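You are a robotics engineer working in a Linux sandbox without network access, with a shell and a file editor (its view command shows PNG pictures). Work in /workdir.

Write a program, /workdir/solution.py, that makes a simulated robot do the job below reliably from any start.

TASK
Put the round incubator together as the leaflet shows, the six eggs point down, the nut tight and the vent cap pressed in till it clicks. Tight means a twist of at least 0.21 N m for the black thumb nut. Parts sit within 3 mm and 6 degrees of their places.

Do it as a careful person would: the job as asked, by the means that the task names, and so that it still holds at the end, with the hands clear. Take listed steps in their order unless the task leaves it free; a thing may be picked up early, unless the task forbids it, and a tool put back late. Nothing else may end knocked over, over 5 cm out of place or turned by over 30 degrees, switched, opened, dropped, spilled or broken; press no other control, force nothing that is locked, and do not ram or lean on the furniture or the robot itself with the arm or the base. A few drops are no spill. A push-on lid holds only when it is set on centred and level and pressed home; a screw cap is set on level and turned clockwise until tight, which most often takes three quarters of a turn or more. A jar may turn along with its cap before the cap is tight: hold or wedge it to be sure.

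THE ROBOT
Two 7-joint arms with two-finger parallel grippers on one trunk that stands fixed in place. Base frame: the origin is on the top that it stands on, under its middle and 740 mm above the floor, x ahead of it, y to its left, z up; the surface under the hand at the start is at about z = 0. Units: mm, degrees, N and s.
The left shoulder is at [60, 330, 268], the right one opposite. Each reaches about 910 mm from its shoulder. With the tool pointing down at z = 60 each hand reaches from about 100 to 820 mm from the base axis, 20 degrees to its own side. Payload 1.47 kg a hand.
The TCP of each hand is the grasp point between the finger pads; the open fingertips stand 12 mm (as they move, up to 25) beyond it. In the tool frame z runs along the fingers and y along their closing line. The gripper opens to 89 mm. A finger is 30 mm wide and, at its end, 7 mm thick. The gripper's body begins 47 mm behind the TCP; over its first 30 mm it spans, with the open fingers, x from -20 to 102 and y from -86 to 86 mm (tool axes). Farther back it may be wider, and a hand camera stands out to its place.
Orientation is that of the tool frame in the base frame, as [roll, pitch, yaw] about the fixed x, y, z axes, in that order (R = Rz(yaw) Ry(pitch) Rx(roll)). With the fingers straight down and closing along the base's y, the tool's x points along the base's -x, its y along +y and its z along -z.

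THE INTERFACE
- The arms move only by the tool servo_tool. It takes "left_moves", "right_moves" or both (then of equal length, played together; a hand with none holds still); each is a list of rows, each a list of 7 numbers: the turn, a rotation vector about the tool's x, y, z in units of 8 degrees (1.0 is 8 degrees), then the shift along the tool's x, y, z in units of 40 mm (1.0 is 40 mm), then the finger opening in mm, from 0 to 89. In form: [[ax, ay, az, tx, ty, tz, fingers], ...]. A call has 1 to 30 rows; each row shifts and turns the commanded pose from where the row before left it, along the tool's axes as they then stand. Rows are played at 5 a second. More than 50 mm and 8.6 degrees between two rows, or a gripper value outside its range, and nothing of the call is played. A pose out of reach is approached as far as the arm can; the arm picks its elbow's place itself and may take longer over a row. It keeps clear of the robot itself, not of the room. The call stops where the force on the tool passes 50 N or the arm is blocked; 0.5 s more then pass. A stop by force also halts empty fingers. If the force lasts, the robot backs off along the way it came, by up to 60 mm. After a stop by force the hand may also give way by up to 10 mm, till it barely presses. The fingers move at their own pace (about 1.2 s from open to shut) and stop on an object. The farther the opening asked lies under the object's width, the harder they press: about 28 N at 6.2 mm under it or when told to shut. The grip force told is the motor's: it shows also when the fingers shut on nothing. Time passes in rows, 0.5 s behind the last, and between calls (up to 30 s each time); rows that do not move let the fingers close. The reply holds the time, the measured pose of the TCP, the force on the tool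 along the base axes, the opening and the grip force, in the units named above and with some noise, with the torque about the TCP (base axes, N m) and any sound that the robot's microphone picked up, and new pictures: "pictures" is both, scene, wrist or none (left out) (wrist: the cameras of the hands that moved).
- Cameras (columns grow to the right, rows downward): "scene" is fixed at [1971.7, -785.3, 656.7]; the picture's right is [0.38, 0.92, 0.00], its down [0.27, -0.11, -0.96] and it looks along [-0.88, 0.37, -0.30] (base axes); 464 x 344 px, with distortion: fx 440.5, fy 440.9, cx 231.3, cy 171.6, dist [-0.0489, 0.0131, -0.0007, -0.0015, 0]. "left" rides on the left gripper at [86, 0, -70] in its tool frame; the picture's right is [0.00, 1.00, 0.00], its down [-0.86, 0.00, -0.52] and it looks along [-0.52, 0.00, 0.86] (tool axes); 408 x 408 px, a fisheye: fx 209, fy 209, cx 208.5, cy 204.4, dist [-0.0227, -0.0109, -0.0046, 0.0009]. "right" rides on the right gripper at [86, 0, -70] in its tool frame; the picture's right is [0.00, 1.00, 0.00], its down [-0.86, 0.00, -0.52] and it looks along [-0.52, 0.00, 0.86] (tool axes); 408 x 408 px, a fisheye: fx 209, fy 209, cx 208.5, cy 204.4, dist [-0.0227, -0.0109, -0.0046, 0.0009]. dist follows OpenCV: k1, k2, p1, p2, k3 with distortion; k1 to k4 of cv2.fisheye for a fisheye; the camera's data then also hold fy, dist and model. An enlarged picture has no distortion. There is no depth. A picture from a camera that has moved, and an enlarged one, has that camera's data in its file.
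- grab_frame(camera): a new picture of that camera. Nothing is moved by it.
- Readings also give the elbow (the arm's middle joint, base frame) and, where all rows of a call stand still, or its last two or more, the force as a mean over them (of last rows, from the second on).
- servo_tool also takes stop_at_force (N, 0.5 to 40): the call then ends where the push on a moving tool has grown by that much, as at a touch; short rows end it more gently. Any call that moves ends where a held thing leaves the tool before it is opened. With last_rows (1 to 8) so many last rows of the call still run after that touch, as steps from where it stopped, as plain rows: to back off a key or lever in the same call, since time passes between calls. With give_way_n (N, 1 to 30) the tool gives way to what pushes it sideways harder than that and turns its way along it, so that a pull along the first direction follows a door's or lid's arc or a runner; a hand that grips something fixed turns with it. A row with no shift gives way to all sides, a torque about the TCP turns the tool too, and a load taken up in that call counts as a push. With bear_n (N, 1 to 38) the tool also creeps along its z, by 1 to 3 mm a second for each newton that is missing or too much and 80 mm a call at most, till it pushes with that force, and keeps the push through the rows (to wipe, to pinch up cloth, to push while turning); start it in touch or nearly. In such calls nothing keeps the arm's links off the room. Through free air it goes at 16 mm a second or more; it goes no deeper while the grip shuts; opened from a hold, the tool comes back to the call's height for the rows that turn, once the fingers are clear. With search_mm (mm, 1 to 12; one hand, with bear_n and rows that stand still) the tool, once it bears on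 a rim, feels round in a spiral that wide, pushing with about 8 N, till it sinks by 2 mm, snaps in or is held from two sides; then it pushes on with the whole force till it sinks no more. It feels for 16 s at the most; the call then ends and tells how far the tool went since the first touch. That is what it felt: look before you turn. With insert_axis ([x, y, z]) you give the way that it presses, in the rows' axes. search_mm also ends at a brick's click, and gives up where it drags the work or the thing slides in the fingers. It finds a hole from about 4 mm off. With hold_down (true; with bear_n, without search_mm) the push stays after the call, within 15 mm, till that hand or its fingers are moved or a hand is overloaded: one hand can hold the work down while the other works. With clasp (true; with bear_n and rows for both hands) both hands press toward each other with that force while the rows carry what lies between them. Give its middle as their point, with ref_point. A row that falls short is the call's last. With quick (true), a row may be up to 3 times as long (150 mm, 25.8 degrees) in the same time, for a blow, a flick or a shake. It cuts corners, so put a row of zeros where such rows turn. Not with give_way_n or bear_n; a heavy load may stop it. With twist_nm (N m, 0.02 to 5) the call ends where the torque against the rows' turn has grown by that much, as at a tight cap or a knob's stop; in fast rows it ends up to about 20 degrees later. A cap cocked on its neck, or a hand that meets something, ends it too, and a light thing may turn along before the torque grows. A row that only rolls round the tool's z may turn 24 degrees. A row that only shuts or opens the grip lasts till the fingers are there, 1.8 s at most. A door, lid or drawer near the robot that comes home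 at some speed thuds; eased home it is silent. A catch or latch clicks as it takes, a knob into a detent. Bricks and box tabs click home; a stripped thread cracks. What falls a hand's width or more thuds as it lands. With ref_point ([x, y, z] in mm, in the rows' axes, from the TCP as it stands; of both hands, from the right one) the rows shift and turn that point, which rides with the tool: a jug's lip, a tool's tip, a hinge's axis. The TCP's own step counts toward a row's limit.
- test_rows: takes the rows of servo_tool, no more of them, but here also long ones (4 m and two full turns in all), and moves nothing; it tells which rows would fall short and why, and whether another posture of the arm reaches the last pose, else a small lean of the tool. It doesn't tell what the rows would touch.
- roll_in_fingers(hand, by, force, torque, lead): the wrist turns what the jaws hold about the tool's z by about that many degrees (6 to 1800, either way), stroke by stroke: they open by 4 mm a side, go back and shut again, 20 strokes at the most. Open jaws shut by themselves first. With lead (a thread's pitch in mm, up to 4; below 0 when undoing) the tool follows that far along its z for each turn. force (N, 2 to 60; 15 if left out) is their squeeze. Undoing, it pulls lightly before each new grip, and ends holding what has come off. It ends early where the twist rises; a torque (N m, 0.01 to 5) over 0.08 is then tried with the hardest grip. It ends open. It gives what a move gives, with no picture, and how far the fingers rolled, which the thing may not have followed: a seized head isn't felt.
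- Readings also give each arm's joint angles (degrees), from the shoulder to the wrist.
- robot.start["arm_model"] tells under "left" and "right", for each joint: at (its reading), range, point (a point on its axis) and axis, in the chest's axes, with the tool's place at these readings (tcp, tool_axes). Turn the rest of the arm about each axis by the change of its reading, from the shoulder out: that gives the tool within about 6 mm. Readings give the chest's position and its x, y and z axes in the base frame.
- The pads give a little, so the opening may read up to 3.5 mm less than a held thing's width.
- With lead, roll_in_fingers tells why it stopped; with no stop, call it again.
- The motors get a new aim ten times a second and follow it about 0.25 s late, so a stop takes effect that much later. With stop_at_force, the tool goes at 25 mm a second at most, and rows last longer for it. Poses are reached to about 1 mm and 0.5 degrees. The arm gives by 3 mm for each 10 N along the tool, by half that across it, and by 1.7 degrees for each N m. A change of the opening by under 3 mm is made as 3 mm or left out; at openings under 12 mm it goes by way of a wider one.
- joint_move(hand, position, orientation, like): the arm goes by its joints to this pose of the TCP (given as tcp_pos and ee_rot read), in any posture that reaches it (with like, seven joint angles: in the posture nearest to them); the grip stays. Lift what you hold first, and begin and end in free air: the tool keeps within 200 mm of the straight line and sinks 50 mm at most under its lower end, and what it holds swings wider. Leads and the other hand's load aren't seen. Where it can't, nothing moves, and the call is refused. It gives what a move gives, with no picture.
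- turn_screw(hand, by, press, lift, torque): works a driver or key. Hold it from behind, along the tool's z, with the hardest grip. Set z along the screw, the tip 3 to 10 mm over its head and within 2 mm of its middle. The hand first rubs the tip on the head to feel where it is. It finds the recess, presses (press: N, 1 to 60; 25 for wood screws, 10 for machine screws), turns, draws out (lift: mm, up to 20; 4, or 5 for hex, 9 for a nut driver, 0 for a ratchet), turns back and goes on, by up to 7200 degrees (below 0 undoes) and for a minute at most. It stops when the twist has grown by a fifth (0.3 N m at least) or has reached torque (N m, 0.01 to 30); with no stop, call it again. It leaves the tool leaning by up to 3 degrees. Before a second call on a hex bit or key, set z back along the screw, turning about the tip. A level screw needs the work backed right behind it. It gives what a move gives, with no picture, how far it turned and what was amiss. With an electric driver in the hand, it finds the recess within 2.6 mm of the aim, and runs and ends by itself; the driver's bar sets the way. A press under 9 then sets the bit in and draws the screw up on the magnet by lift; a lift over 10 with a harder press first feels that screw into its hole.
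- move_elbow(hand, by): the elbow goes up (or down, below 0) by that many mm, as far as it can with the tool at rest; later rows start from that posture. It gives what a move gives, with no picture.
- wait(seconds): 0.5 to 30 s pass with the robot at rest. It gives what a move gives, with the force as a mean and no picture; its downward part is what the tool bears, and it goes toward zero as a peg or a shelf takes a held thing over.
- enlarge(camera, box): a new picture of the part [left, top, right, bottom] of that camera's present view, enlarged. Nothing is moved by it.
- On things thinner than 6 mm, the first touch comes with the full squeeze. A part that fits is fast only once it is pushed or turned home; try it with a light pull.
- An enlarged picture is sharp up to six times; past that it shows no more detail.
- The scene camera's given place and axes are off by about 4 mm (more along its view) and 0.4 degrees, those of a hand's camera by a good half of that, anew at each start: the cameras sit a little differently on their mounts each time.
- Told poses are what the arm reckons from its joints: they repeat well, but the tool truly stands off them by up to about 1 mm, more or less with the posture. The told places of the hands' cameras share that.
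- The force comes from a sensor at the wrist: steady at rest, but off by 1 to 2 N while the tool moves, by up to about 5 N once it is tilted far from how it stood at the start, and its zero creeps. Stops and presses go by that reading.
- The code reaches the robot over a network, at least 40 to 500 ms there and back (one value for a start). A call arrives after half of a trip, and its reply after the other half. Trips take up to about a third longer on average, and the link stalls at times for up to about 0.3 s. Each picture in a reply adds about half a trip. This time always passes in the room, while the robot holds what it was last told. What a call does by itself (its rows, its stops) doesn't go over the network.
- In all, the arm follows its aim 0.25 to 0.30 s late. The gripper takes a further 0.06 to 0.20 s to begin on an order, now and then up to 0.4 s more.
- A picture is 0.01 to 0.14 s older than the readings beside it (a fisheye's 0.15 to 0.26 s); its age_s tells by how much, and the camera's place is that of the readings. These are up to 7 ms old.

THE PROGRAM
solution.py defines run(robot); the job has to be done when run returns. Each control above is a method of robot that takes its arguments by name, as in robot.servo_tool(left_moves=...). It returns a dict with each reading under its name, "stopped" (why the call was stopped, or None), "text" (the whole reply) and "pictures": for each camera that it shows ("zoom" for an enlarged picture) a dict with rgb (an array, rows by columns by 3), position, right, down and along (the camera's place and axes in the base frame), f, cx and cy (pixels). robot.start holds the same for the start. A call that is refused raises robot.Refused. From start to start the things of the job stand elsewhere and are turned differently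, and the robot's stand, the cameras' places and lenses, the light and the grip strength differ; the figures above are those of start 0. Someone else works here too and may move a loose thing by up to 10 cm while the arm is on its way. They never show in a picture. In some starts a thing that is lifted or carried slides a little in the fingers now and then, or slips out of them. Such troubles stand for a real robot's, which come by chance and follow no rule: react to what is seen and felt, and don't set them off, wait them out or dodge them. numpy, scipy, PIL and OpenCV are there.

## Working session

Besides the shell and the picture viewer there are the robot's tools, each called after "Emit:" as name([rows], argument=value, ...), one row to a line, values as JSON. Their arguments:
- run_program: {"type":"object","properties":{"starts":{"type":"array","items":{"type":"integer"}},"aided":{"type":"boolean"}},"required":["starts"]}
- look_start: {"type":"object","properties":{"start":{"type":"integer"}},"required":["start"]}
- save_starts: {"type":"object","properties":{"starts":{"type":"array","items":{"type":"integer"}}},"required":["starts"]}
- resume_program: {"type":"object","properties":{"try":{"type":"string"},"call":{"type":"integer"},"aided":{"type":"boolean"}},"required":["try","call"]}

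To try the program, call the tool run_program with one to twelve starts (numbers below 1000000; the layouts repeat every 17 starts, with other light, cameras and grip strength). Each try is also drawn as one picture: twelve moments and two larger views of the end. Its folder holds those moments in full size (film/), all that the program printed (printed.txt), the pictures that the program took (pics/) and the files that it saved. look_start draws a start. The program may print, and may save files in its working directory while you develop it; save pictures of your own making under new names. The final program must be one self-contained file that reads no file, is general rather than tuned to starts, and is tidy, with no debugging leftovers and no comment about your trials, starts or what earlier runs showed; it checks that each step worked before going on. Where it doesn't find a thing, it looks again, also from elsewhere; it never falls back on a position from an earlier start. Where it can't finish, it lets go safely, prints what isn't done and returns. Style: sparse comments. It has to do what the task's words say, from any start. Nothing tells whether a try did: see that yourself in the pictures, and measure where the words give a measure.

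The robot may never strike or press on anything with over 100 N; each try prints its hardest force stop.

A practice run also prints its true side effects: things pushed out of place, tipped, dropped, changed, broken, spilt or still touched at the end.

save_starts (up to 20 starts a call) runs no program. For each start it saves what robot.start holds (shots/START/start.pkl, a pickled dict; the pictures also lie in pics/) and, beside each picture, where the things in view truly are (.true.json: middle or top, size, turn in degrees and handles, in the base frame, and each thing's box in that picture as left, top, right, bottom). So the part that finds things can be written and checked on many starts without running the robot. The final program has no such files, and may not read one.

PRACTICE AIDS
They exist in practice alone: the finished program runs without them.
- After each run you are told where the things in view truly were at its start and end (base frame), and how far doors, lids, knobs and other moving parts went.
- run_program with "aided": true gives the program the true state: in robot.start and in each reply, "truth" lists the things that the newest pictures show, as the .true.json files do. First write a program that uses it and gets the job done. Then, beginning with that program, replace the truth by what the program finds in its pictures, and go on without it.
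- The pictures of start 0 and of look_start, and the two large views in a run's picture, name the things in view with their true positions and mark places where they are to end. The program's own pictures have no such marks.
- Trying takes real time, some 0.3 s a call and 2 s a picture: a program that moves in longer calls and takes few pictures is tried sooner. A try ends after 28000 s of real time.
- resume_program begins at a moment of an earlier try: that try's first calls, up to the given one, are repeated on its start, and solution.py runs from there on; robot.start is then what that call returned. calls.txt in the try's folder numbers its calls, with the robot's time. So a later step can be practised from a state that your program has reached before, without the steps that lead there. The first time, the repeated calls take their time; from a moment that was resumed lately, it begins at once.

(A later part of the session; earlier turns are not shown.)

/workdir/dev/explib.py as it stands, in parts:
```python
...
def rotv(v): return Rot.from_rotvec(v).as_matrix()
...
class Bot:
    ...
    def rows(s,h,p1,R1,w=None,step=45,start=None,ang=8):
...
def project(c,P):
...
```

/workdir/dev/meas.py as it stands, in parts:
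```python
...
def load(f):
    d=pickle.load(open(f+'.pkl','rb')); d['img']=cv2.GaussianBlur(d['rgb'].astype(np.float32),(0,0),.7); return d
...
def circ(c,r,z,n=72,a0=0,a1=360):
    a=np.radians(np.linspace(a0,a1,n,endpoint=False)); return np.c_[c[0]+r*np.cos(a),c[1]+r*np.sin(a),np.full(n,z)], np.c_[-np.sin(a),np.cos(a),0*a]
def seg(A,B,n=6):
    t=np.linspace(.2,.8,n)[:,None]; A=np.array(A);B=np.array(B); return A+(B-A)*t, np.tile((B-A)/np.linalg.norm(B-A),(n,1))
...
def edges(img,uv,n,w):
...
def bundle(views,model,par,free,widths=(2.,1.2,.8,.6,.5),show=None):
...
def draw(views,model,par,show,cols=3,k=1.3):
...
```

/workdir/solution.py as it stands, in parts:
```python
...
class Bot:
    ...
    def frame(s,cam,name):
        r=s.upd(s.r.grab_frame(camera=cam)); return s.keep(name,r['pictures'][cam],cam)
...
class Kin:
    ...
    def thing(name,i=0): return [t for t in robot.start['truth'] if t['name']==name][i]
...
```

View /tmp/a.png

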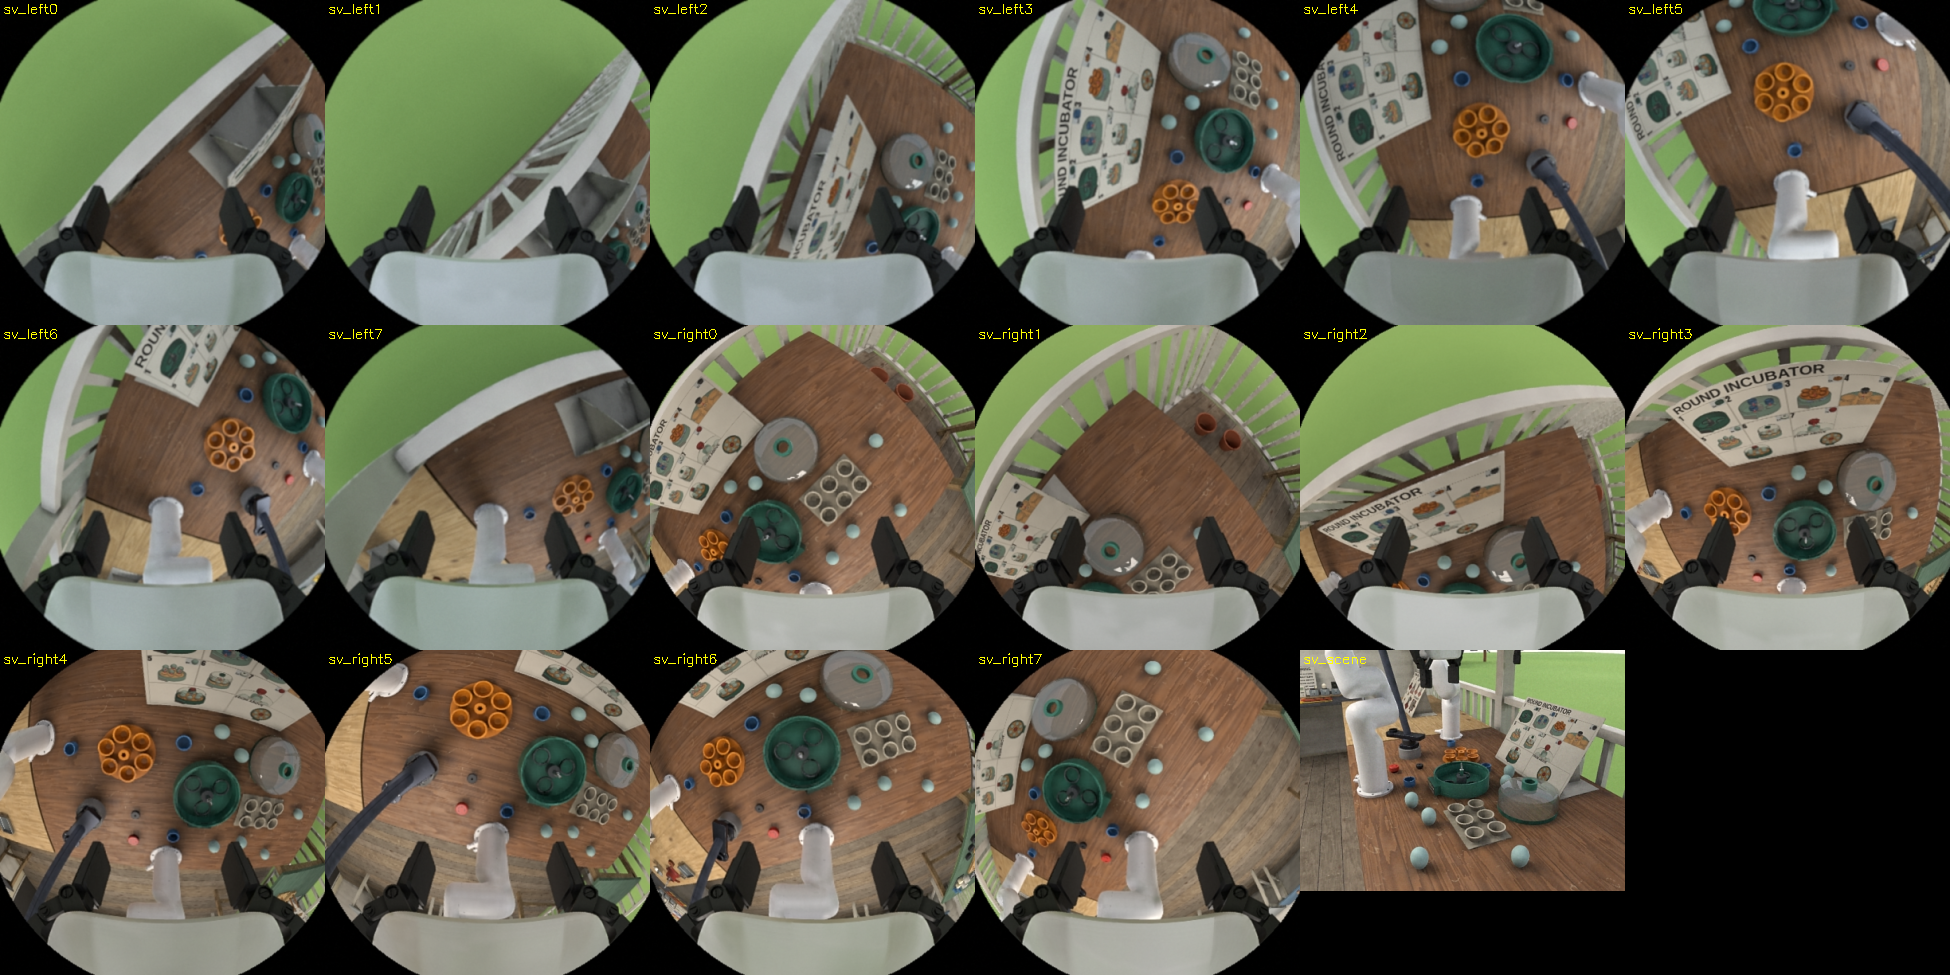

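View /tmp/b.png

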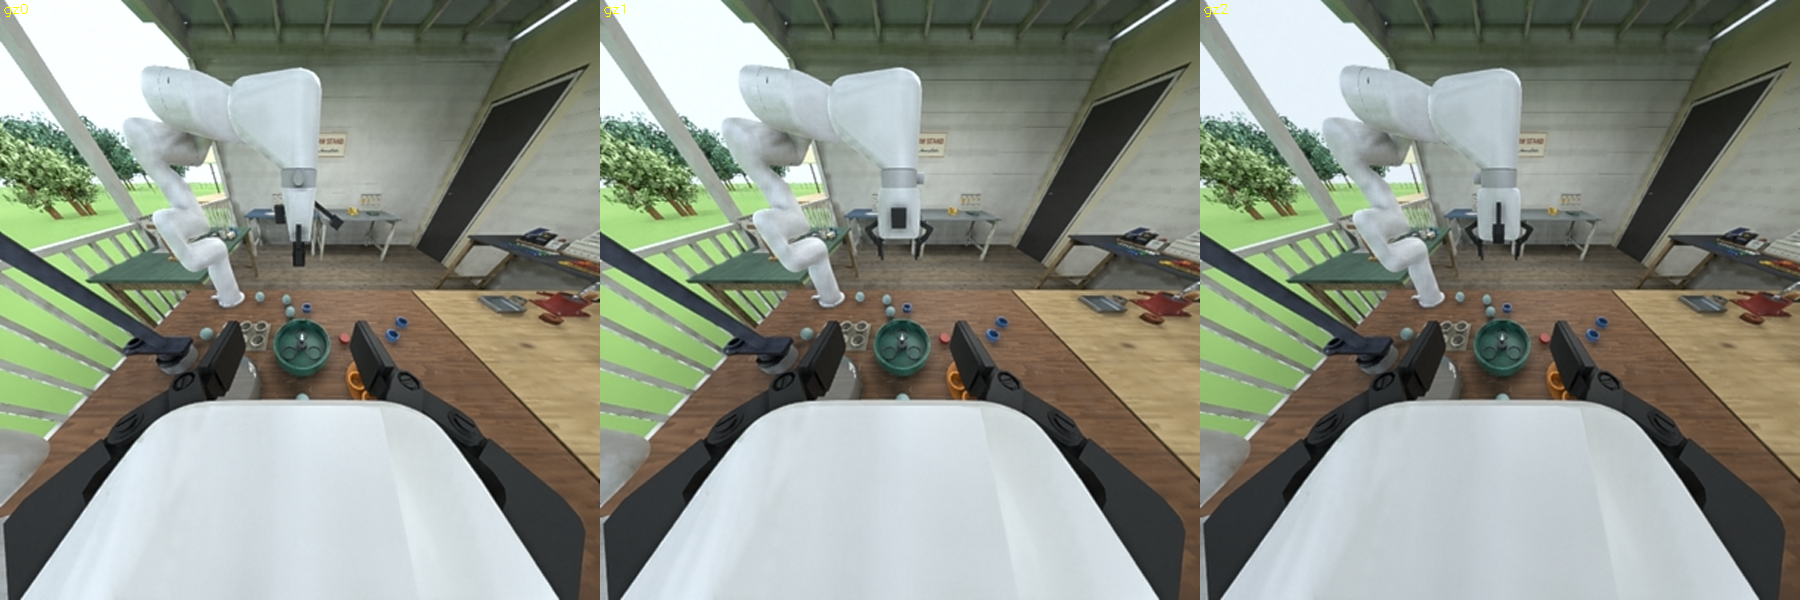

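```bash
cd /workdir; cat > dev/data.py <<'EOF'
import glob,pickle,os,numpy as np
RUNS={int(d.split('start')[1]):d for d in sorted(glob.glob('/workdir/runs/01[56]_start*'))}
def views(s,pat='sv_*'):
    return [pickle.load(open(f,'rb')) for f in sorted(glob.glob(f'{RUNS[s]}/{pat}.pkl'))]
SHORT={'round incubator base':'base','water pot':'pot','egg carousel':'carousel','hatching egg':'egg','clear dome':'dome','black thumb nut':'nut','vent cap':'cap','hatching egg holder':'holder','leaflet':'leaflet'}
def truth(s):
    T={}
    for v in views(s)+[dict(state=pickle.load(open(RUNS[s]+'/start.pkl','rb')))]:
        for t in v['state']['truth']: T[(t['name'],tuple(t['centre']))]=dict(t,kind=SHORT.get(t['name'],t['name']))
    return list(T.values())
EOF
cat > dev/c1.py <<'EOF'
from explib import *; from data import *
import matplotlib; 
EOF
python3 -c "import matplotlib" 2>&1; cat > dev/c1.py <<'EOF'
from explib import *; from data import *
col=dict(base=(120,160,0),pot=(255,80,0),carousel=(0,140,255),egg=(255,255,0),dome=(160,160,160),nut=(0,0,0),cap=(0,0,255),holder=(60,200,200),wood=(20,70,140),body=(255,0,255))
im=np.full((900,1800,3),255,np.uint8); rows=[]
for s in RUNS:
    T=truth(s)
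    for h in('left','right'):
        S={k:[] for k in col}
        for v in views(s,f'sv_{h}*'):
            I=cv2.GaussianBlur(v['rgb'].astype(np.float32),(0,0),1)+4
            def samp(P):
                u=project(v,np.array(P,float)); 
                if np.hypot(*(u-205))<190 and u[1]<225 and u.min()>3 and u.max()<404: return I[int(u[1]+.5),int(u[0]+.5)]
            S['body'].append(I[360,204])
            for t in T:
                k=t['kind']
                if k in col:
                    P=np.array(t['centre'],float)
                    if k in('base','dome'): P+= [60,0,-10]
                    if k=='holder': P[2]=4
                    c=samp(P)
                    if c is not None: S[k].append(c)
            for P in np.random.default_rng(0).uniform([150,-200,0],[750,300,0],(60,3)):
                c=samp(P)
                if c is not None and c[0]>c[1]*1.15>c[2]*1.2: S['wood'].append(c)
        M={k:np.median(np.log(np.array(x)),0) for k,x in S.items() if len(x)}
        w=M['wood']; rows.append([w[0]-w[1],w[2]-w[1],np.exp(w[1])])
        for k,x in S.items():
            for c in np.log(x)[:25]:
                u,vv=c[0]-c[1],c[2]-c[1]
                cv2.circle(im,(int(450+u*300),int(450-vv*300)),2,col[k],-1)
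                cv2.circle(im,(int(1450+(u-w[0]+w[1])*300),int(520-(vv-w[2]+w[1])*300)),2,col[k],-1)
for x0,y0 in((450,450),(1450,520)):
    for i in range(-5,6):
        cv2.line(im,(x0+i*75,0),(x0+i*75,900),(200,200,200) if i else (0,0,0),1); cv2.line(im,(x0-400,y0+i*75),(x0+400,y0+i*75),(200,200,200) if i else (0,0,0),1)
cv2.imwrite('/tmp/a.png',cv2.resize(im,None,fx=.8,fy=.8,interpolation=cv2.INTER_AREA)); r=np.array(rows); print(r.min(0),r.mean(0),r.max(0))
EOF
cd dev; python3 c1.py
```

```text
Traceback (most recent call last):
  File "<string>", line 1, in <module>
    import matplotlib
ModuleNotFoundError: No module named 'matplotlib'
[ 0.24 -0.42 71.2 ] [ 0.3  -0.31 92.88] [  0.4   -0.22 118.57]
```

View /tmp/a.png

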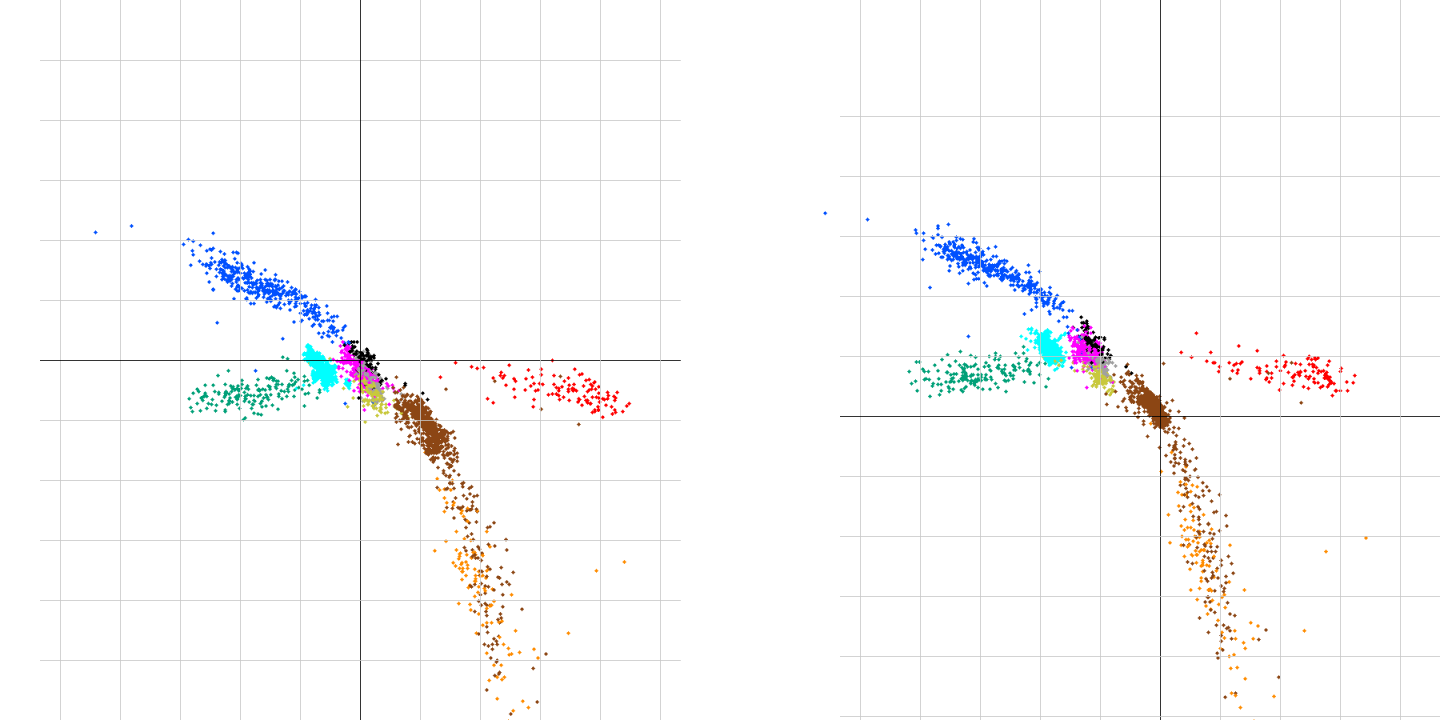

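```bash
cd /workdir/dev; cat > m5.py <<'EOF'
from meas import *; from data import *
s=4; T=[t for t in truth(s) if t['kind']=='leaflet'][0]; V=views(s)
V=[v for v in V if v['name'] in('sv_right1','sv_right2','sv_right3','sv_left2','sv_right0','sv_right7')]
for v in V: v['img']=cv2.GaussianBlur(v['rgb'].astype(np.float32),(0,0),.7)
def model(p,v):
    R=rotv([0,0,np.radians(p['a'])]); c=np.array([p['x'],p['y'],0])
    f=lambda *a: R@np.array(a,float)+c
    w=p['w']; B=[f(-w,-96.5,2),f(w,-96.5,2),f(w,p['ty'],p['tz']),f(-w,p['ty'],p['tz'])]
    F=[f(-p['fw'],-96.5,2),f(-p['fw'],p['fy'],2),f(p['fw'],p['fy'],2),f(p['fw'],-96.5,2)]
    return [seg(B[i],B[(i+1)%4],10) for i in range(4)]+[seg(F[i],F[i+1],6) for i in range(3)]
par=dict(x=430,y=-319,a=180,w=210,ty=44,tz=264,fw=210,fy=96.5)
par=bundle(V,model,par,['x','y','a','ty','tz','w'],widths=(14,10,7,5,4))
draw(V,model,par,'/tmp/a.png',k=1.15)
V=[v for v in views(4)+views(16)+views(0) if v['name'] in('sv_left5','sv_right4')]+[v for v in views(2)+views(10) if v['name']=='sv_scene']
def mast(p,v):
    return [circ([0,0],48,0,24),circ([0,0],48,45,24),seg([0,0,0],[0,0,120]),seg([-110,0,100],[45,0,100])]+[circ([-40-.27*(z-100),0],16,z,8) for z in range(100,600,50)]
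draw(V,mast,{},'/tmp/b.png',cols=4,k=1.)
EOF
python3 m5.py
```

```text
{'x': 433.25, 'y': -316.05, 'a': 180.2, 'ty': 53.24, 'tz': 267.2, 'w': 210.89}
med res [0.62, 0.44, 0.4, 0.74, 0.69, 0.59]
```

View /tmp/a.png

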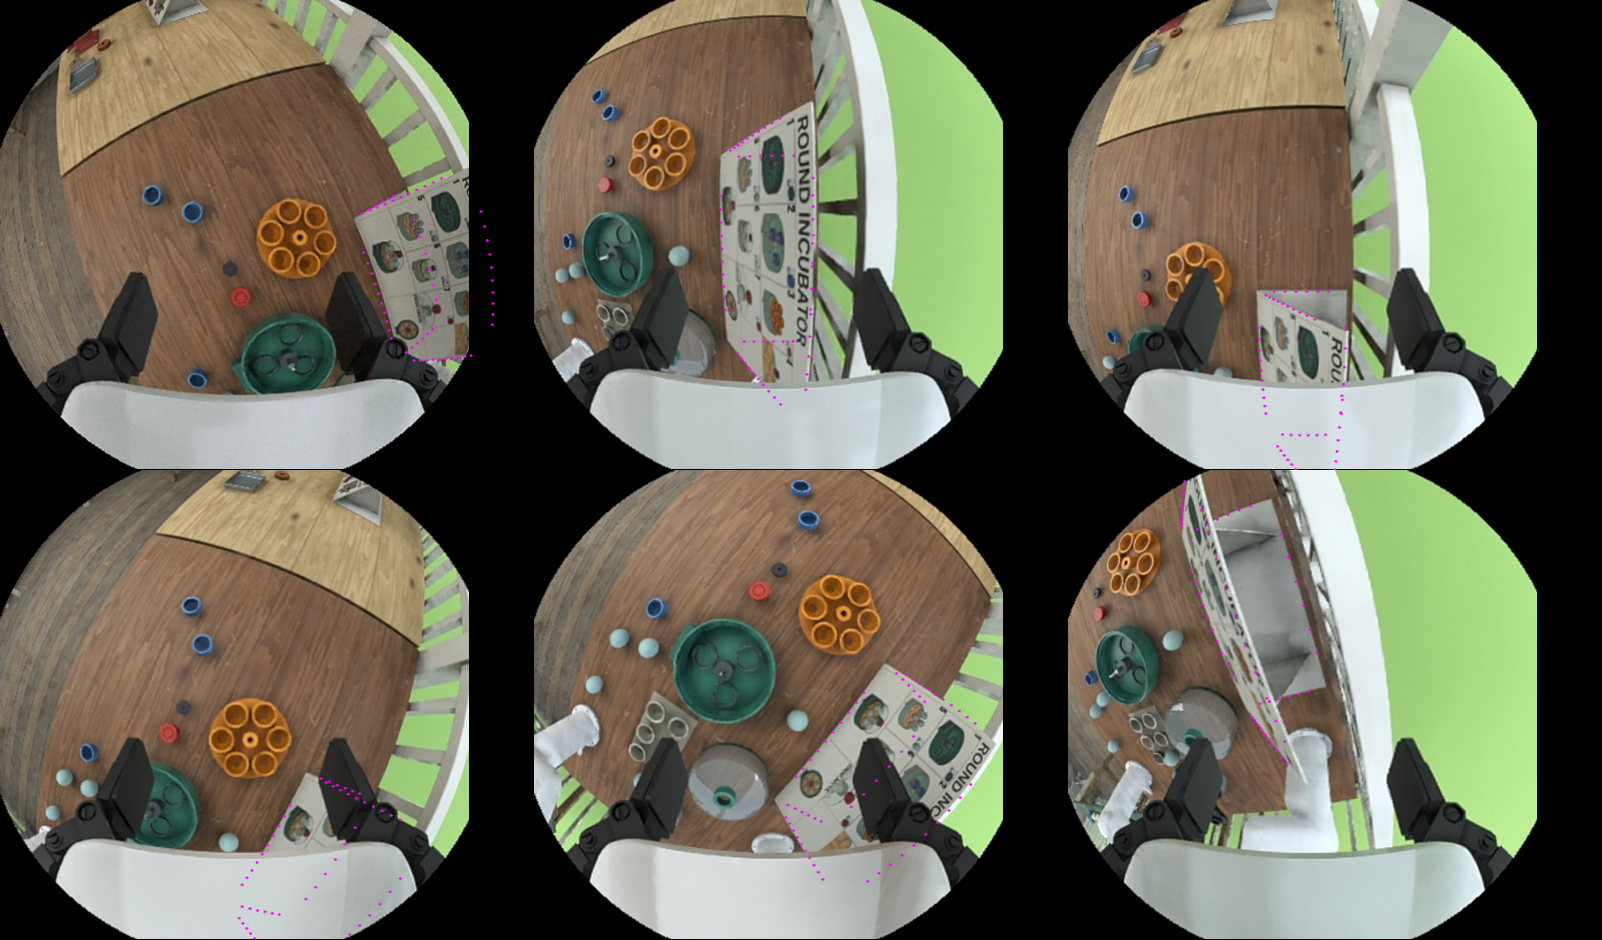

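View /tmp/b.png

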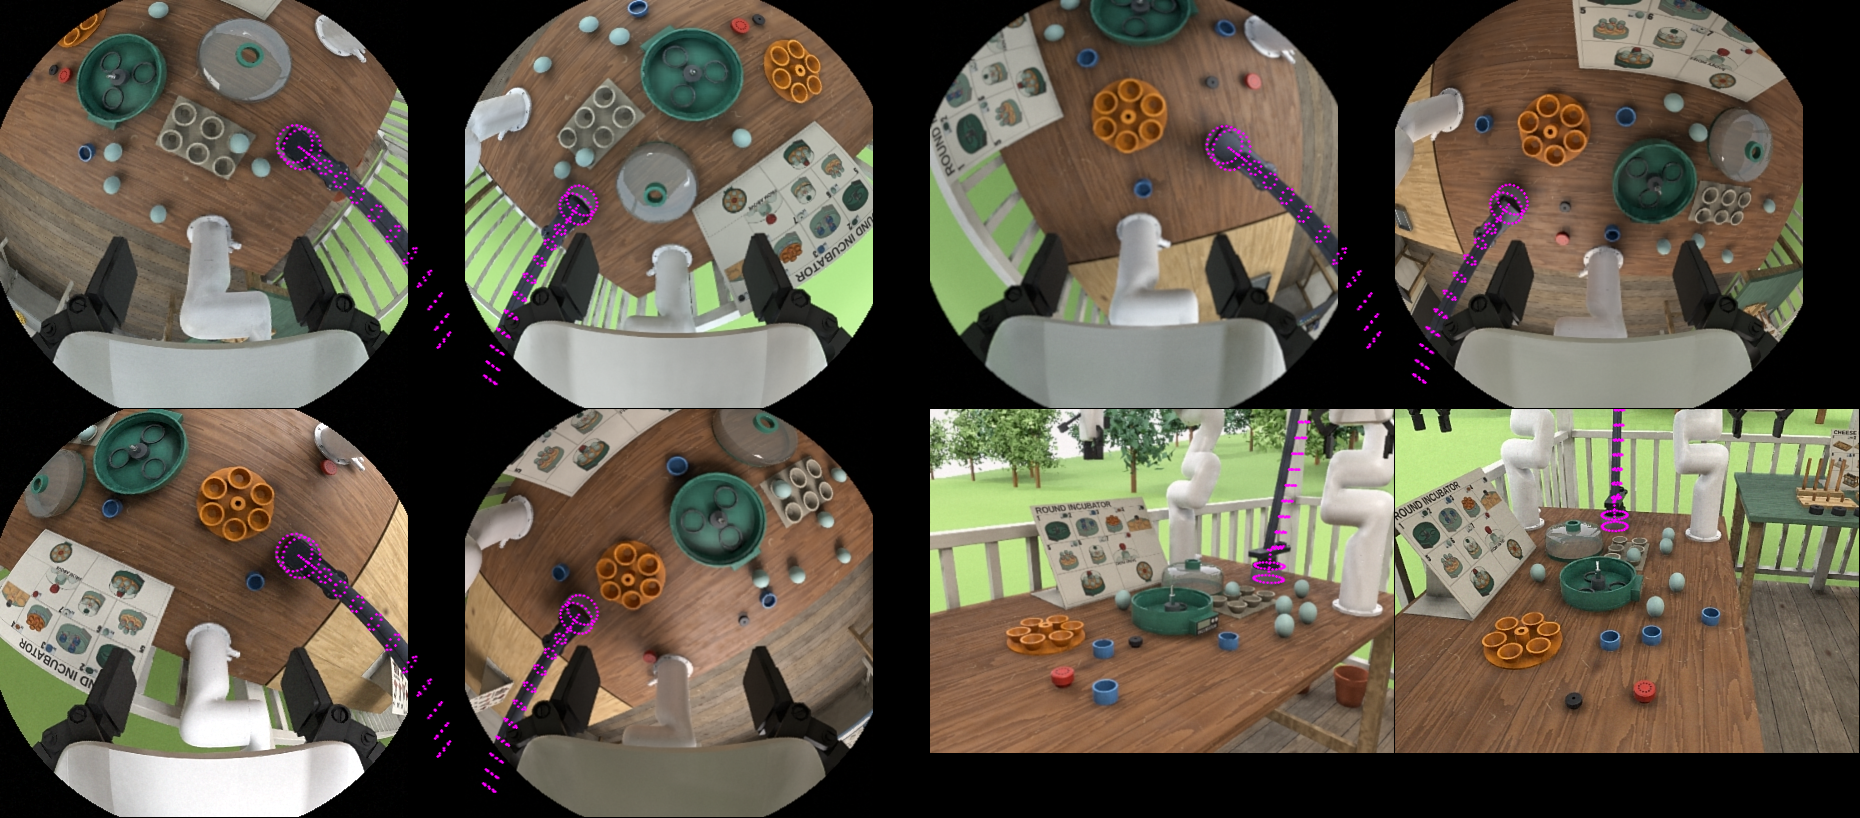

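```bash
mkdir -p /workdir/src; cd /workdir/src; cat > 10_geometry.py <<'EOF'
"""Puts the round incubator together: pots, carousel, thumb nut, eggs, dome and vent cap.

Poses are 4 x 4 matrices in the base frame; lengths are in mm and angles in degrees.
"""
from dataclasses import dataclass, field
from itertools import product

import cv2
import numpy as np
from scipy.spatial.transform import Rotation

HANDS = ("left", "right")


class Trouble(Exception):
    """A step did not work out."""


# ---------------------------------------------------------------- geometry

def pose(rotation=np.eye(3), position=(0, 0, 0)):
    matrix = np.eye(4)
    matrix[:3, :3], matrix[:3, 3] = rotation, position
    return matrix


def shift(x=0.0, y=0.0, z=0.0):
    return pose(position=(x, y, z))


def turn(x=0.0, y=0.0, z=0.0):
    return pose(cv2.Rodrigues(np.radians([x, y, z]))[0])


def inverse(matrix):
    return pose(matrix[:3, :3].T, -matrix[:3, :3].T @ matrix[:3, 3])


def apply(matrix, points):
    return np.asarray(points, float) @ np.swapaxes(matrix[..., :3, :3], -1, -2) + (
        matrix[:3, 3] if matrix.ndim == 2 else matrix[:, None, :3, 3])


def rotation_vector(matrix):
    return Rotation.from_matrix(matrix[:3, :3]).as_rotvec(degrees=True)


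def nudged(matrix, change):
    """The pose shifted by change[:3] and turned about its own origin by change[3:], along the base axes."""
    return pose(turn(*change[3:6])[:3, :3] @ matrix[:3, :3], matrix[:3, 3] + change[:3])


def between(start, end, share):
    change = np.r_[end[:3, 3] - start[:3, 3], rotation_vector(end @ inverse(start))]
    return nudged(start, share * change)


def pointing_down(heading, lean=0.0):
    """Tool orientation with the camera's side towards heading, leaning so that this side rises."""
    return turn(z=heading) @ turn(x=180) @ turn(y=lean)


def polar(radius, angle, z=0.0):
    radius, angle, z = np.broadcast_arrays(radius, np.radians(angle), z)
    return np.stack([radius * np.cos(angle), radius * np.sin(angle), z], -1).astype(float)


def bearing(vector):
    return np.degrees(np.arctan2(vector[1], vector[0]))


def wrapped(angle, period=360):
    return (angle + period / 2) % period - period / 2


def tilt_of(matrix):
    return np.degrees(np.arccos(np.clip(matrix[2, 2], -1, 1)))


def norm(vector):
    return np.linalg.norm(vector, axis=-1)


def gap(a, b):
    """Horizontal distance between two poses."""
    return norm(a[:2, 3] - b[:2, 3])

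EOF
cat > 20_shapes.py <<'EOF'

# ---------------------------------------------------------------- the parts

@dataclass
class Kind:
    colour: str
    outline: list                   # (radius, height) of the coloured body of revolution
    rims: list                      # (radius, height, x, y) of sharp circles that are seen from above
    solids: list                    # (x, y, inner radius, outer radius, bottom, top, rounding)
    width: float = 0                # where it is gripped
    opening: float = 0
    squeeze: float = 5
    tips: tuple = (0, 0)            # height of the fingertips on it in an upright and in a leaning grasp
    turns: int = 0                  # how many of its turns look alike; 0 for all

    @property
    def middle(self):
        heights = [z for _, z in self.outline]
        return np.array([0, 0, (min(heights) + max(heights)) / 2])

    @property
    def radius(self):
        return max(r for r, _ in self.outline)


RINGS = [polar(52, a)[:2] for a in (0, 120, 240)]
CUPS = [polar(58, a)[:2] for a in range(0, 360, 60)]
EGG = [(20.85 * np.sin(t) * (1 + 0.115 * np.cos(t)), max(0, 26.7 + 28.1 * np.cos(t)))
       for t in np.linspace(0.05, 2.83, 19)]

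KINDS = {
    "base": Kind("teal", [(99.4, 0), (99.4, 56)], [(19, 41.7, 0, 0)] + [(26, 21.5, *c) for c in RINGS],
                 [(0, 0, 0, 100, 0, 14, 0), (0, 0, 89, 100, 0, 48, 0), (0, 0, 95, 100, 0, 56, 0),
                  (0, 0, 0, 19, 0, 42, 0), (0, 0, 0, 7, 0, 70, 0), (0, 0, 0, 3, 0, 92, 0)]
                 + [(*c, 22, 26, 0, 21.5, 0) for c in RINGS] + [(102, y, 0, 16, 0, 46, 0) for y in (-24, 0, 24)],
                 turns=1),
    "pot": Kind("blue", [(21, 0), (21, 25)], [(21, 25, 0, 0), (18, 25, 0, 0)], [(0, 0, 0, 21, 0, 25, 0)],
                width=42, opening=60, tips=(11, 4)),
    "carousel": Kind("orange", [(84.5, 0), (84.5, 4)], [(15, 34, 0, 0)] + [(25.7, 26, *c) for c in CUPS],
                     [(0, 0, 0, 85, 0, 4, 0), (0, 0, 0, 15, 0, 34, 0)]
                     + [(*c, 20, 25.7, 20, 26, 0) for c in CUPS] + [(*c, 0, 20, 0, 20, 0) for c in CUPS],
                     width=30, opening=40, squeeze=7, tips=(18, 15), turns=6),
    "nut": Kind("black", [(10.4, 0), (15.2, 7), (15.2, 16.5), (13.5, 18)], [(3.3, 18, 0, 0)],
                [(0, 0, 0, 15.6, 0, 18, 0)], width=30.4, opening=48, squeeze=6, tips=(5, 3)),
    "egg": Kind("egg", EGG, [], [(0, 0, 0, 21, 9, 55, 21), (0, 0, 0, 14, 0, 28, 14)],
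                width=41.5, opening=60, squeeze=2.5, tips=(24, 17.2)),
    "dome": Kind("teal", [(24, 75), (24, 95)], [(24, 95, 0, 0), (17, 95, 0, 0)],
                 [(0, 0, 0, 94.5, 0, 48, 0), (0, 0, 0, 94.5, 5, 75, 35), (0, 0, 15.4, 24, 72, 95, 0)],
                 width=48, opening=66, squeeze=8, tips=(77.5, 77)),
    "cap": Kind("red", [(15, 0), (20, 10), (20, 24), (18, 26)], [(18, 26, 0, 0)],
                [(0, 0, 0, 15, 0, 10, 0), (0, 0, 0, 20, 10, 26, 0)], width=40, opening=58, tips=(12.5, 6)),
    "holder": Kind("pale", [], [], [(x, y, 19, 27, 0, 26, 0) for x in (-66, 0, 66) for y in (-33, 33)]),
}
COUNTS = {"base": 1, "carousel": 1, "dome": 1, "pot": 3, "cap": 1, "nut": 1, "egg": 6}

# The leaflet's stand, seen from the side as (y, z): the front edge, the board's top and the foot's rear edge.
STAND = np.array([(-96.5, 1.5), (53, 265), (96.5, 1.5)])
STAND_HALF_WIDTH = 210


@dataclass(eq=False)
class Thing:
    name: str
    pose: np.ndarray
    seated: bool = False
    refused: list = field(default_factory=list)     # grasps that did not work where it lies now

    @property
    def kind(self):
        return KINDS[self.name]

    @property
    def middle(self):
        return apply(self.pose, self.kind.middle)


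# ---------------------------------------------------------------- the robot

def fingertip(opening):
    """How far the fingertips stand beyond the TCP."""
    return np.sqrt(55 ** 2 - (35.5 - (89 - opening) / 2) ** 2) - 30


def gripper_balls(opening):
    """Balls (x, y, z, radius) that fill the gripper, in the tool frame."""
    tip, half = fingertip(opening), opening / 2
    side = [(x, half + 3.5, tip - z, 3.5) for x in (-12, -4, 4, 12) for z in (3.5, 11, 20, 33)]
    side += [(x, half + 8, tip - z, 5) for x in (-4, 4) for z in (16, 27)]
    side += [(0, half + 13, tip - 44, 14), (0, half + 26, tip - 61, 15), (0, half / 2 + 32, tip / 2 - 76, 16),
             (0, 24, -66, 21), (0, 20, -92, 28), (0, 12, -120, 35)]
    middle = [(0, 0, -66, 21), (-24, 0, -105, 24), (0, 0, -150, 44), (84, 0, -71, 22), (58, 0, -100, 12)]
    return np.array(side + [(x, -y, z, r) for x, y, z, r in side] + middle, float)


def carried_balls(thing, grasp):
    """Balls that fill a thing, in the frame of the tool that holds it at grasp."""
    balls = []
    for x, y, _, outer, bottom, top, rounding in thing.kind.solids:
        radius = max(rounding, min(outer, top - bottom, 12) / 2)
        ring = polar(outer - radius, np.arange(0, 360, max(12, 500 / outer) if outer > radius else 360))
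        balls += [(*(p + (x, y, bottom + radius)), radius) for p in ring]
    balls = np.array(balls)
    return np.c_[apply(inverse(grasp), balls[:, :3]), balls[:, 3]]


MAST = np.array([(0, 0, 0, 48, 0, 46, 0)] + [(x, 0, 0, 32, 40, 112, 0) for x in (15, -30, -75)]
                + [(-15 - 0.27 * (z - 100), 0, 0, 24, z - 24, z + 24, 24) for z in range(125, 800, 35)], float)


class Arm:
    """Kinematics of one arm."""

    def __init__(self, model, start):
        chest = pose(np.array(start["chest axes"]).T, start["chest position"])
        self.rest = np.array(model["at"], float)
        self.limits = np.array(model["range"], float)
        self.points = apply(chest, model["point"])
        self.axes = np.array(model["axis"]) @ chest[:3, :3].T
        self.axes /= norm(self.axes)[:, None]
        self.tool = chest @ pose(Rotation.from_matrix(np.array(model["tool_axes"]).T).as_matrix(), model["tcp"])
        self.shoulder = self.points[0]
        self.column = np.array([(*self.shoulder[:2], 0, 64, 0, 14, 0), (*self.shoulder[:2], 0, 50, 0, 200, 0),
                                (*self.shoulder[:2], 0, 75, 190, 340, 50)])

    def forward(self, joints):
        """The joints' points and axes, and the tool's pose."""
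        rotation, offset = np.eye(3), np.zeros(3)
        points, axes = np.empty((7, 3)), np.empty((7, 3))
        for i, angle in enumerate(np.radians(joints - self.rest)):
            points[i], axes[i] = rotation @ self.points[i] + offset, rotation @ self.axes[i]
            rotation = rotation @ cv2.Rodrigues(self.axes[i] * angle)[0]
            offset = points[i] - rotation @ self.points[i]
        return points, axes, pose(rotation, offset) @ self.tool

    def solve(self, target, joints, free=1.0, steps=12):
        """The nearest joint angles that reach the pose, or None."""
        for _ in range(steps):
            points, axes, tool = self.forward(joints)
            twist = cv2.Rodrigues(target[:3, :3] @ tool[:3, :3].T)[0].ravel()
            error = np.r_[target[:3, 3] - tool[:3, 3], 300 * twist]
            if norm(error) < 0.5:
                inside = (joints > self.limits[:, 0] + 8) & (joints < self.limits[:, 1] - 8)
                return joints if inside.all() and joints[3] > 12 else None
            jacobian = np.vstack([np.cross(axes, tool[:3, 3] - points).T, 300 * axes.T]) * free
            change = np.degrees(jacobian.T @ np.linalg.solve(jacobian @ jacobian.T + 25 * np.eye(6), error))
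            joints = joints + change * min(1, 20 / np.abs(change).max())
        return None

    def posture(self, target, swivel=0.0):
        """Joint angles for the pose with the elbow up, swung aside by swivel."""
        wrist = apply(target, (0, 0, -247)) - self.shoulder
        if norm(wrist) > 730:
            return None
        heading, sense = bearing(wrist), np.sign(self.axes[0, 2])
        roll = wrapped(heading + 90 - bearing(-target[:3, 1]))
        guess = np.array([heading * sense - swivel, 20, swivel, 90, 0, 65, roll * sense])
        return self.solve(target, guess, np.array([1, 1, 0, 1, 1, 1, 1]), 30)

    def follow(self, joints, path):
        """The joint angles along a finely spaced path, or None."""
        passed = []
        for target in path:
            joints = self.solve(target, joints)
            if joints is None:
                return None
            passed.append(joints)
        return passed

    def link_balls(self, joints):
        """Balls that fill the links, from the wrist back to the shoulder."""
        points, axes, _ = self.forward(joints)
        shoulder, elbow, wrist, flange = points[[0, 3, 4, 6]]
        up = axes[4] * np.sign(axes[4] @ (elbow - wrist))
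        back = axes[6] * np.sign(axes[6] @ (wrist - flange))
        balls = [(*(flange + back * d), 46) for d in (35, 85)] + [(*wrist, 60)]
        balls += [(*(wrist + up * d), 50) for d in (60, 120, 180, 240)] + [(*elbow, 90)]
        balls += [(*(points[2] + (shoulder - points[2]) * s), 65) for s in (0.1, 0.35, 0.6, 0.85)]
        return np.array(balls)

EOF
cat > 30_world.py <<'EOF'

# ---------------------------------------------------------------- the room

def solid_distances(solids, points):
    """Distance of each point from each upright ring with rounded edges."""
    x, y, inner, outer, bottom, top, rounding = solids.T.astype(np.float32)
    points = points.astype(np.float32)[..., None]
    radial = np.hypot(points[..., 0, :] - x, points[..., 1, :] - y)
    across = np.maximum(radial - outer + rounding, np.where(inner > 0, inner - radial, -np.inf))
    along = np.maximum(points[..., 2, :] - top, bottom - points[..., 2, :]) + rounding
    return np.hypot(np.maximum(across, 0), np.maximum(along, 0)) + np.minimum(np.maximum(across, along), 0) - rounding


def stand_distances(stand, points):
    """Distance of each point from the leaflet's board, its foot and the struts between them."""
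    local = apply(inverse(stand), points)
    front, top, rear = STAND
    corners = [(front, top), (front, rear), (front + 0.65 * (top - front), rear)]
    distances = []
    for (a, b), half_width in zip(corners, (STAND_HALF_WIDTH, STAND_HALF_WIDTH, 130)):
        share = np.clip((local[..., 1:] - a) @ (b - a) / norm(b - a) ** 2, 0, 1)
        across = norm(local[..., 1:] - a - share[..., None] * (b - a))
        distances.append(np.hypot(across, np.maximum(np.abs(local[..., 0]) - half_width, 0)))
    return np.min(distances, 0) - 2


def solids_of(thing):
    solids = np.array(thing.kind.solids, float)
    centres = apply(thing.pose, np.c_[solids[:, :2], solids[:, 4:6].mean(1)])
    half = (solids[:, 5] - solids[:, 4]) / 2
    if tilt_of(thing.pose) > 20:
        half = solids[:, 3] = np.maximum(half, solids[:, 3])
    return np.c_[centres[:, :2], solids[:, 2:4], centres[:, 2] - half, centres[:, 2] + half, solids[:, 6]]


def balls_as_solids(balls):
    x, y, z, radius = balls.T
    return np.c_[x, y, 0 * x, radius, z - radius, z + radius, radius]


def placed(balls, tool):
    """Balls in the tool frame, carried to one pose or to several."""
    centres = apply(np.asarray(tool), balls[:, :3])
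    return np.concatenate([centres, np.broadcast_to(balls[:, 3:], centres.shape[:-1] + (1,))], -1)


class Obstacles:
    """What one hand has to keep clear of."""

    def __init__(self, things, stand, fixed, own):
        self.things = np.vstack([solids_of(t) for t in things] + [np.empty((0, 7))])
        self.stand, self.fixed, self.own = stand, fixed, own

    def room(self, balls, own=True, table=True):
        """The free space around each ball."""
        points = balls[..., :3]
        low, high = points.reshape(-1, 3).min(0) - 140, points.reshape(-1, 3).max(0) + 140
        solids = np.vstack([self.things, self.fixed] + [self.own] * own)
        near = (np.abs(solids[:, :2] - (low + high)[:2] / 2) < (high - low)[:2] / 2 + solids[:, 3:4]).all(1)
        solids = solids[near & (solids[:, 5] > low[2])]
        room = np.minimum(points[..., 0] + 190, 200)
        if table:
            room = np.minimum(room, points[..., 2])
        if len(solids):
            room = np.minimum(room, solid_distances(solids, points).min(-1))
        if self.stand is not None:
            room = np.minimum(room, stand_distances(self.stand, points) - 4)
        return room - balls[..., 3]

    def tool_room(self, balls, tools):
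        """The free space around the balls of a tool at each of its poses."""
        return self.room(placed(balls, tools)).min(-1)

    def arm_room(self, arm, postures):
        balls = np.array([arm.link_balls(joints) for joints in postures])
        return min(self.room(balls, own=False).min(), self.room(balls[:, :3]).min())

EOF
cat > ../dev/build.sh <<'EOF'
#!/bin/bash
# usage: build.sh [extra files]  -> solution.py
cd /workdir; cat src/[1-9]*.py "$@" > solution.py
EOF
chmod +x ../dev/build.sh; cat > ../dev/lib.py <<'EOF'
import glob as _g
for _f in sorted(_g.glob('/workdir/src/[1-9]*.py')): exec(compile(open(_f).read(),_f,'exec'))
np.set_printoptions(precision=2,suppress=True,linewidth=200)
EOF
cd ../dev; python3 - <<'EOF'
from lib import *
import pickle,time
s=pickle.load(open('/workdir/shots/4/start.pkl','rb'))
for h in HANDS:
    A=Arm(s['arm_model'][h],s); print(A.shoulder,A.forward(np.array(s[h+'_joint angles']))[2][:3,3],s[h+'_tcp_pos'])
    t=time.time()
    for p,a,l in(((400,0,100),0,0),((400,0,100),100,0),((400,0,100),-110,0),((900,200*(1 if h=='left' else -1),28),-9*(1 if h=='left' else -1),55),((50,98,48),90,0)):
        print(A.posture(shift(*p)@pointing_down(a,l)),A.posture(shift(*p)@pointing_down(a,l),30))
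    print(time.time()-t)
print([round(fingertip(w),1) for w in(89,60,42,30,0)])
EOF
```

```text
[ 59.8 330.  268.1] [381.3  333.74 344.7 ] [381.7, 333.7, 344.8]
[ 44.14  11.19   0.   126.04   0.01  42.77  44.13] [ 14.75  12.89  30.   125.86  -9.35  43.3   50.95]
[ 44.14  11.19   0.   126.03   0.01  42.77 144.12] [ 14.74  12.9   30.   125.85  -9.36  43.3  150.94]
[ 44.14  11.18   0.   126.05   0.01  42.77 -65.88] [ 14.74  12.89  30.   125.87  -9.35  43.3  -59.06]
[ 8.1  77.96  0.   53.82 -5.8  -6.81  5.24] [ -7.23  84.42  30.    42.22 -84.76   7.23  53.14]
None None
0.015484809875488281
[  59.8 -330.   268.1] [387.35 -61.12 292.5 ] [386.9, -60.7, 291.6]
[ 44.13  11.2    0.   126.03   0.    42.77  44.12] [ 14.74  12.9   30.   125.86  -9.37  43.31  50.94]
[ 44.14  11.2    0.   126.03   0.    42.77 -55.87] [ 14.74  12.9   30.   125.86  -9.36  43.31 -49.05]
[ 44.13  11.19   0.   126.04   0.    42.77 154.12] [ 14.74  12.89  30.   125.87  -9.36  43.3  160.94]
[ 8.09 77.96  0.   53.82 -5.75 -6.8   5.19] [ -7.25  84.41  30.    42.24 -84.79   7.23  53.16]
[ 91.32  10.86   0.   137.58   0.    31.56   1.31] [ 60.51  12.63  30.   137.39 -11.86  32.13  10.  ]
0.0126190185546875
[np.float64(12.0), np.float64(20.8), np.float64(23.7), np.float64(24.7), np.float64(24.3)]
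```

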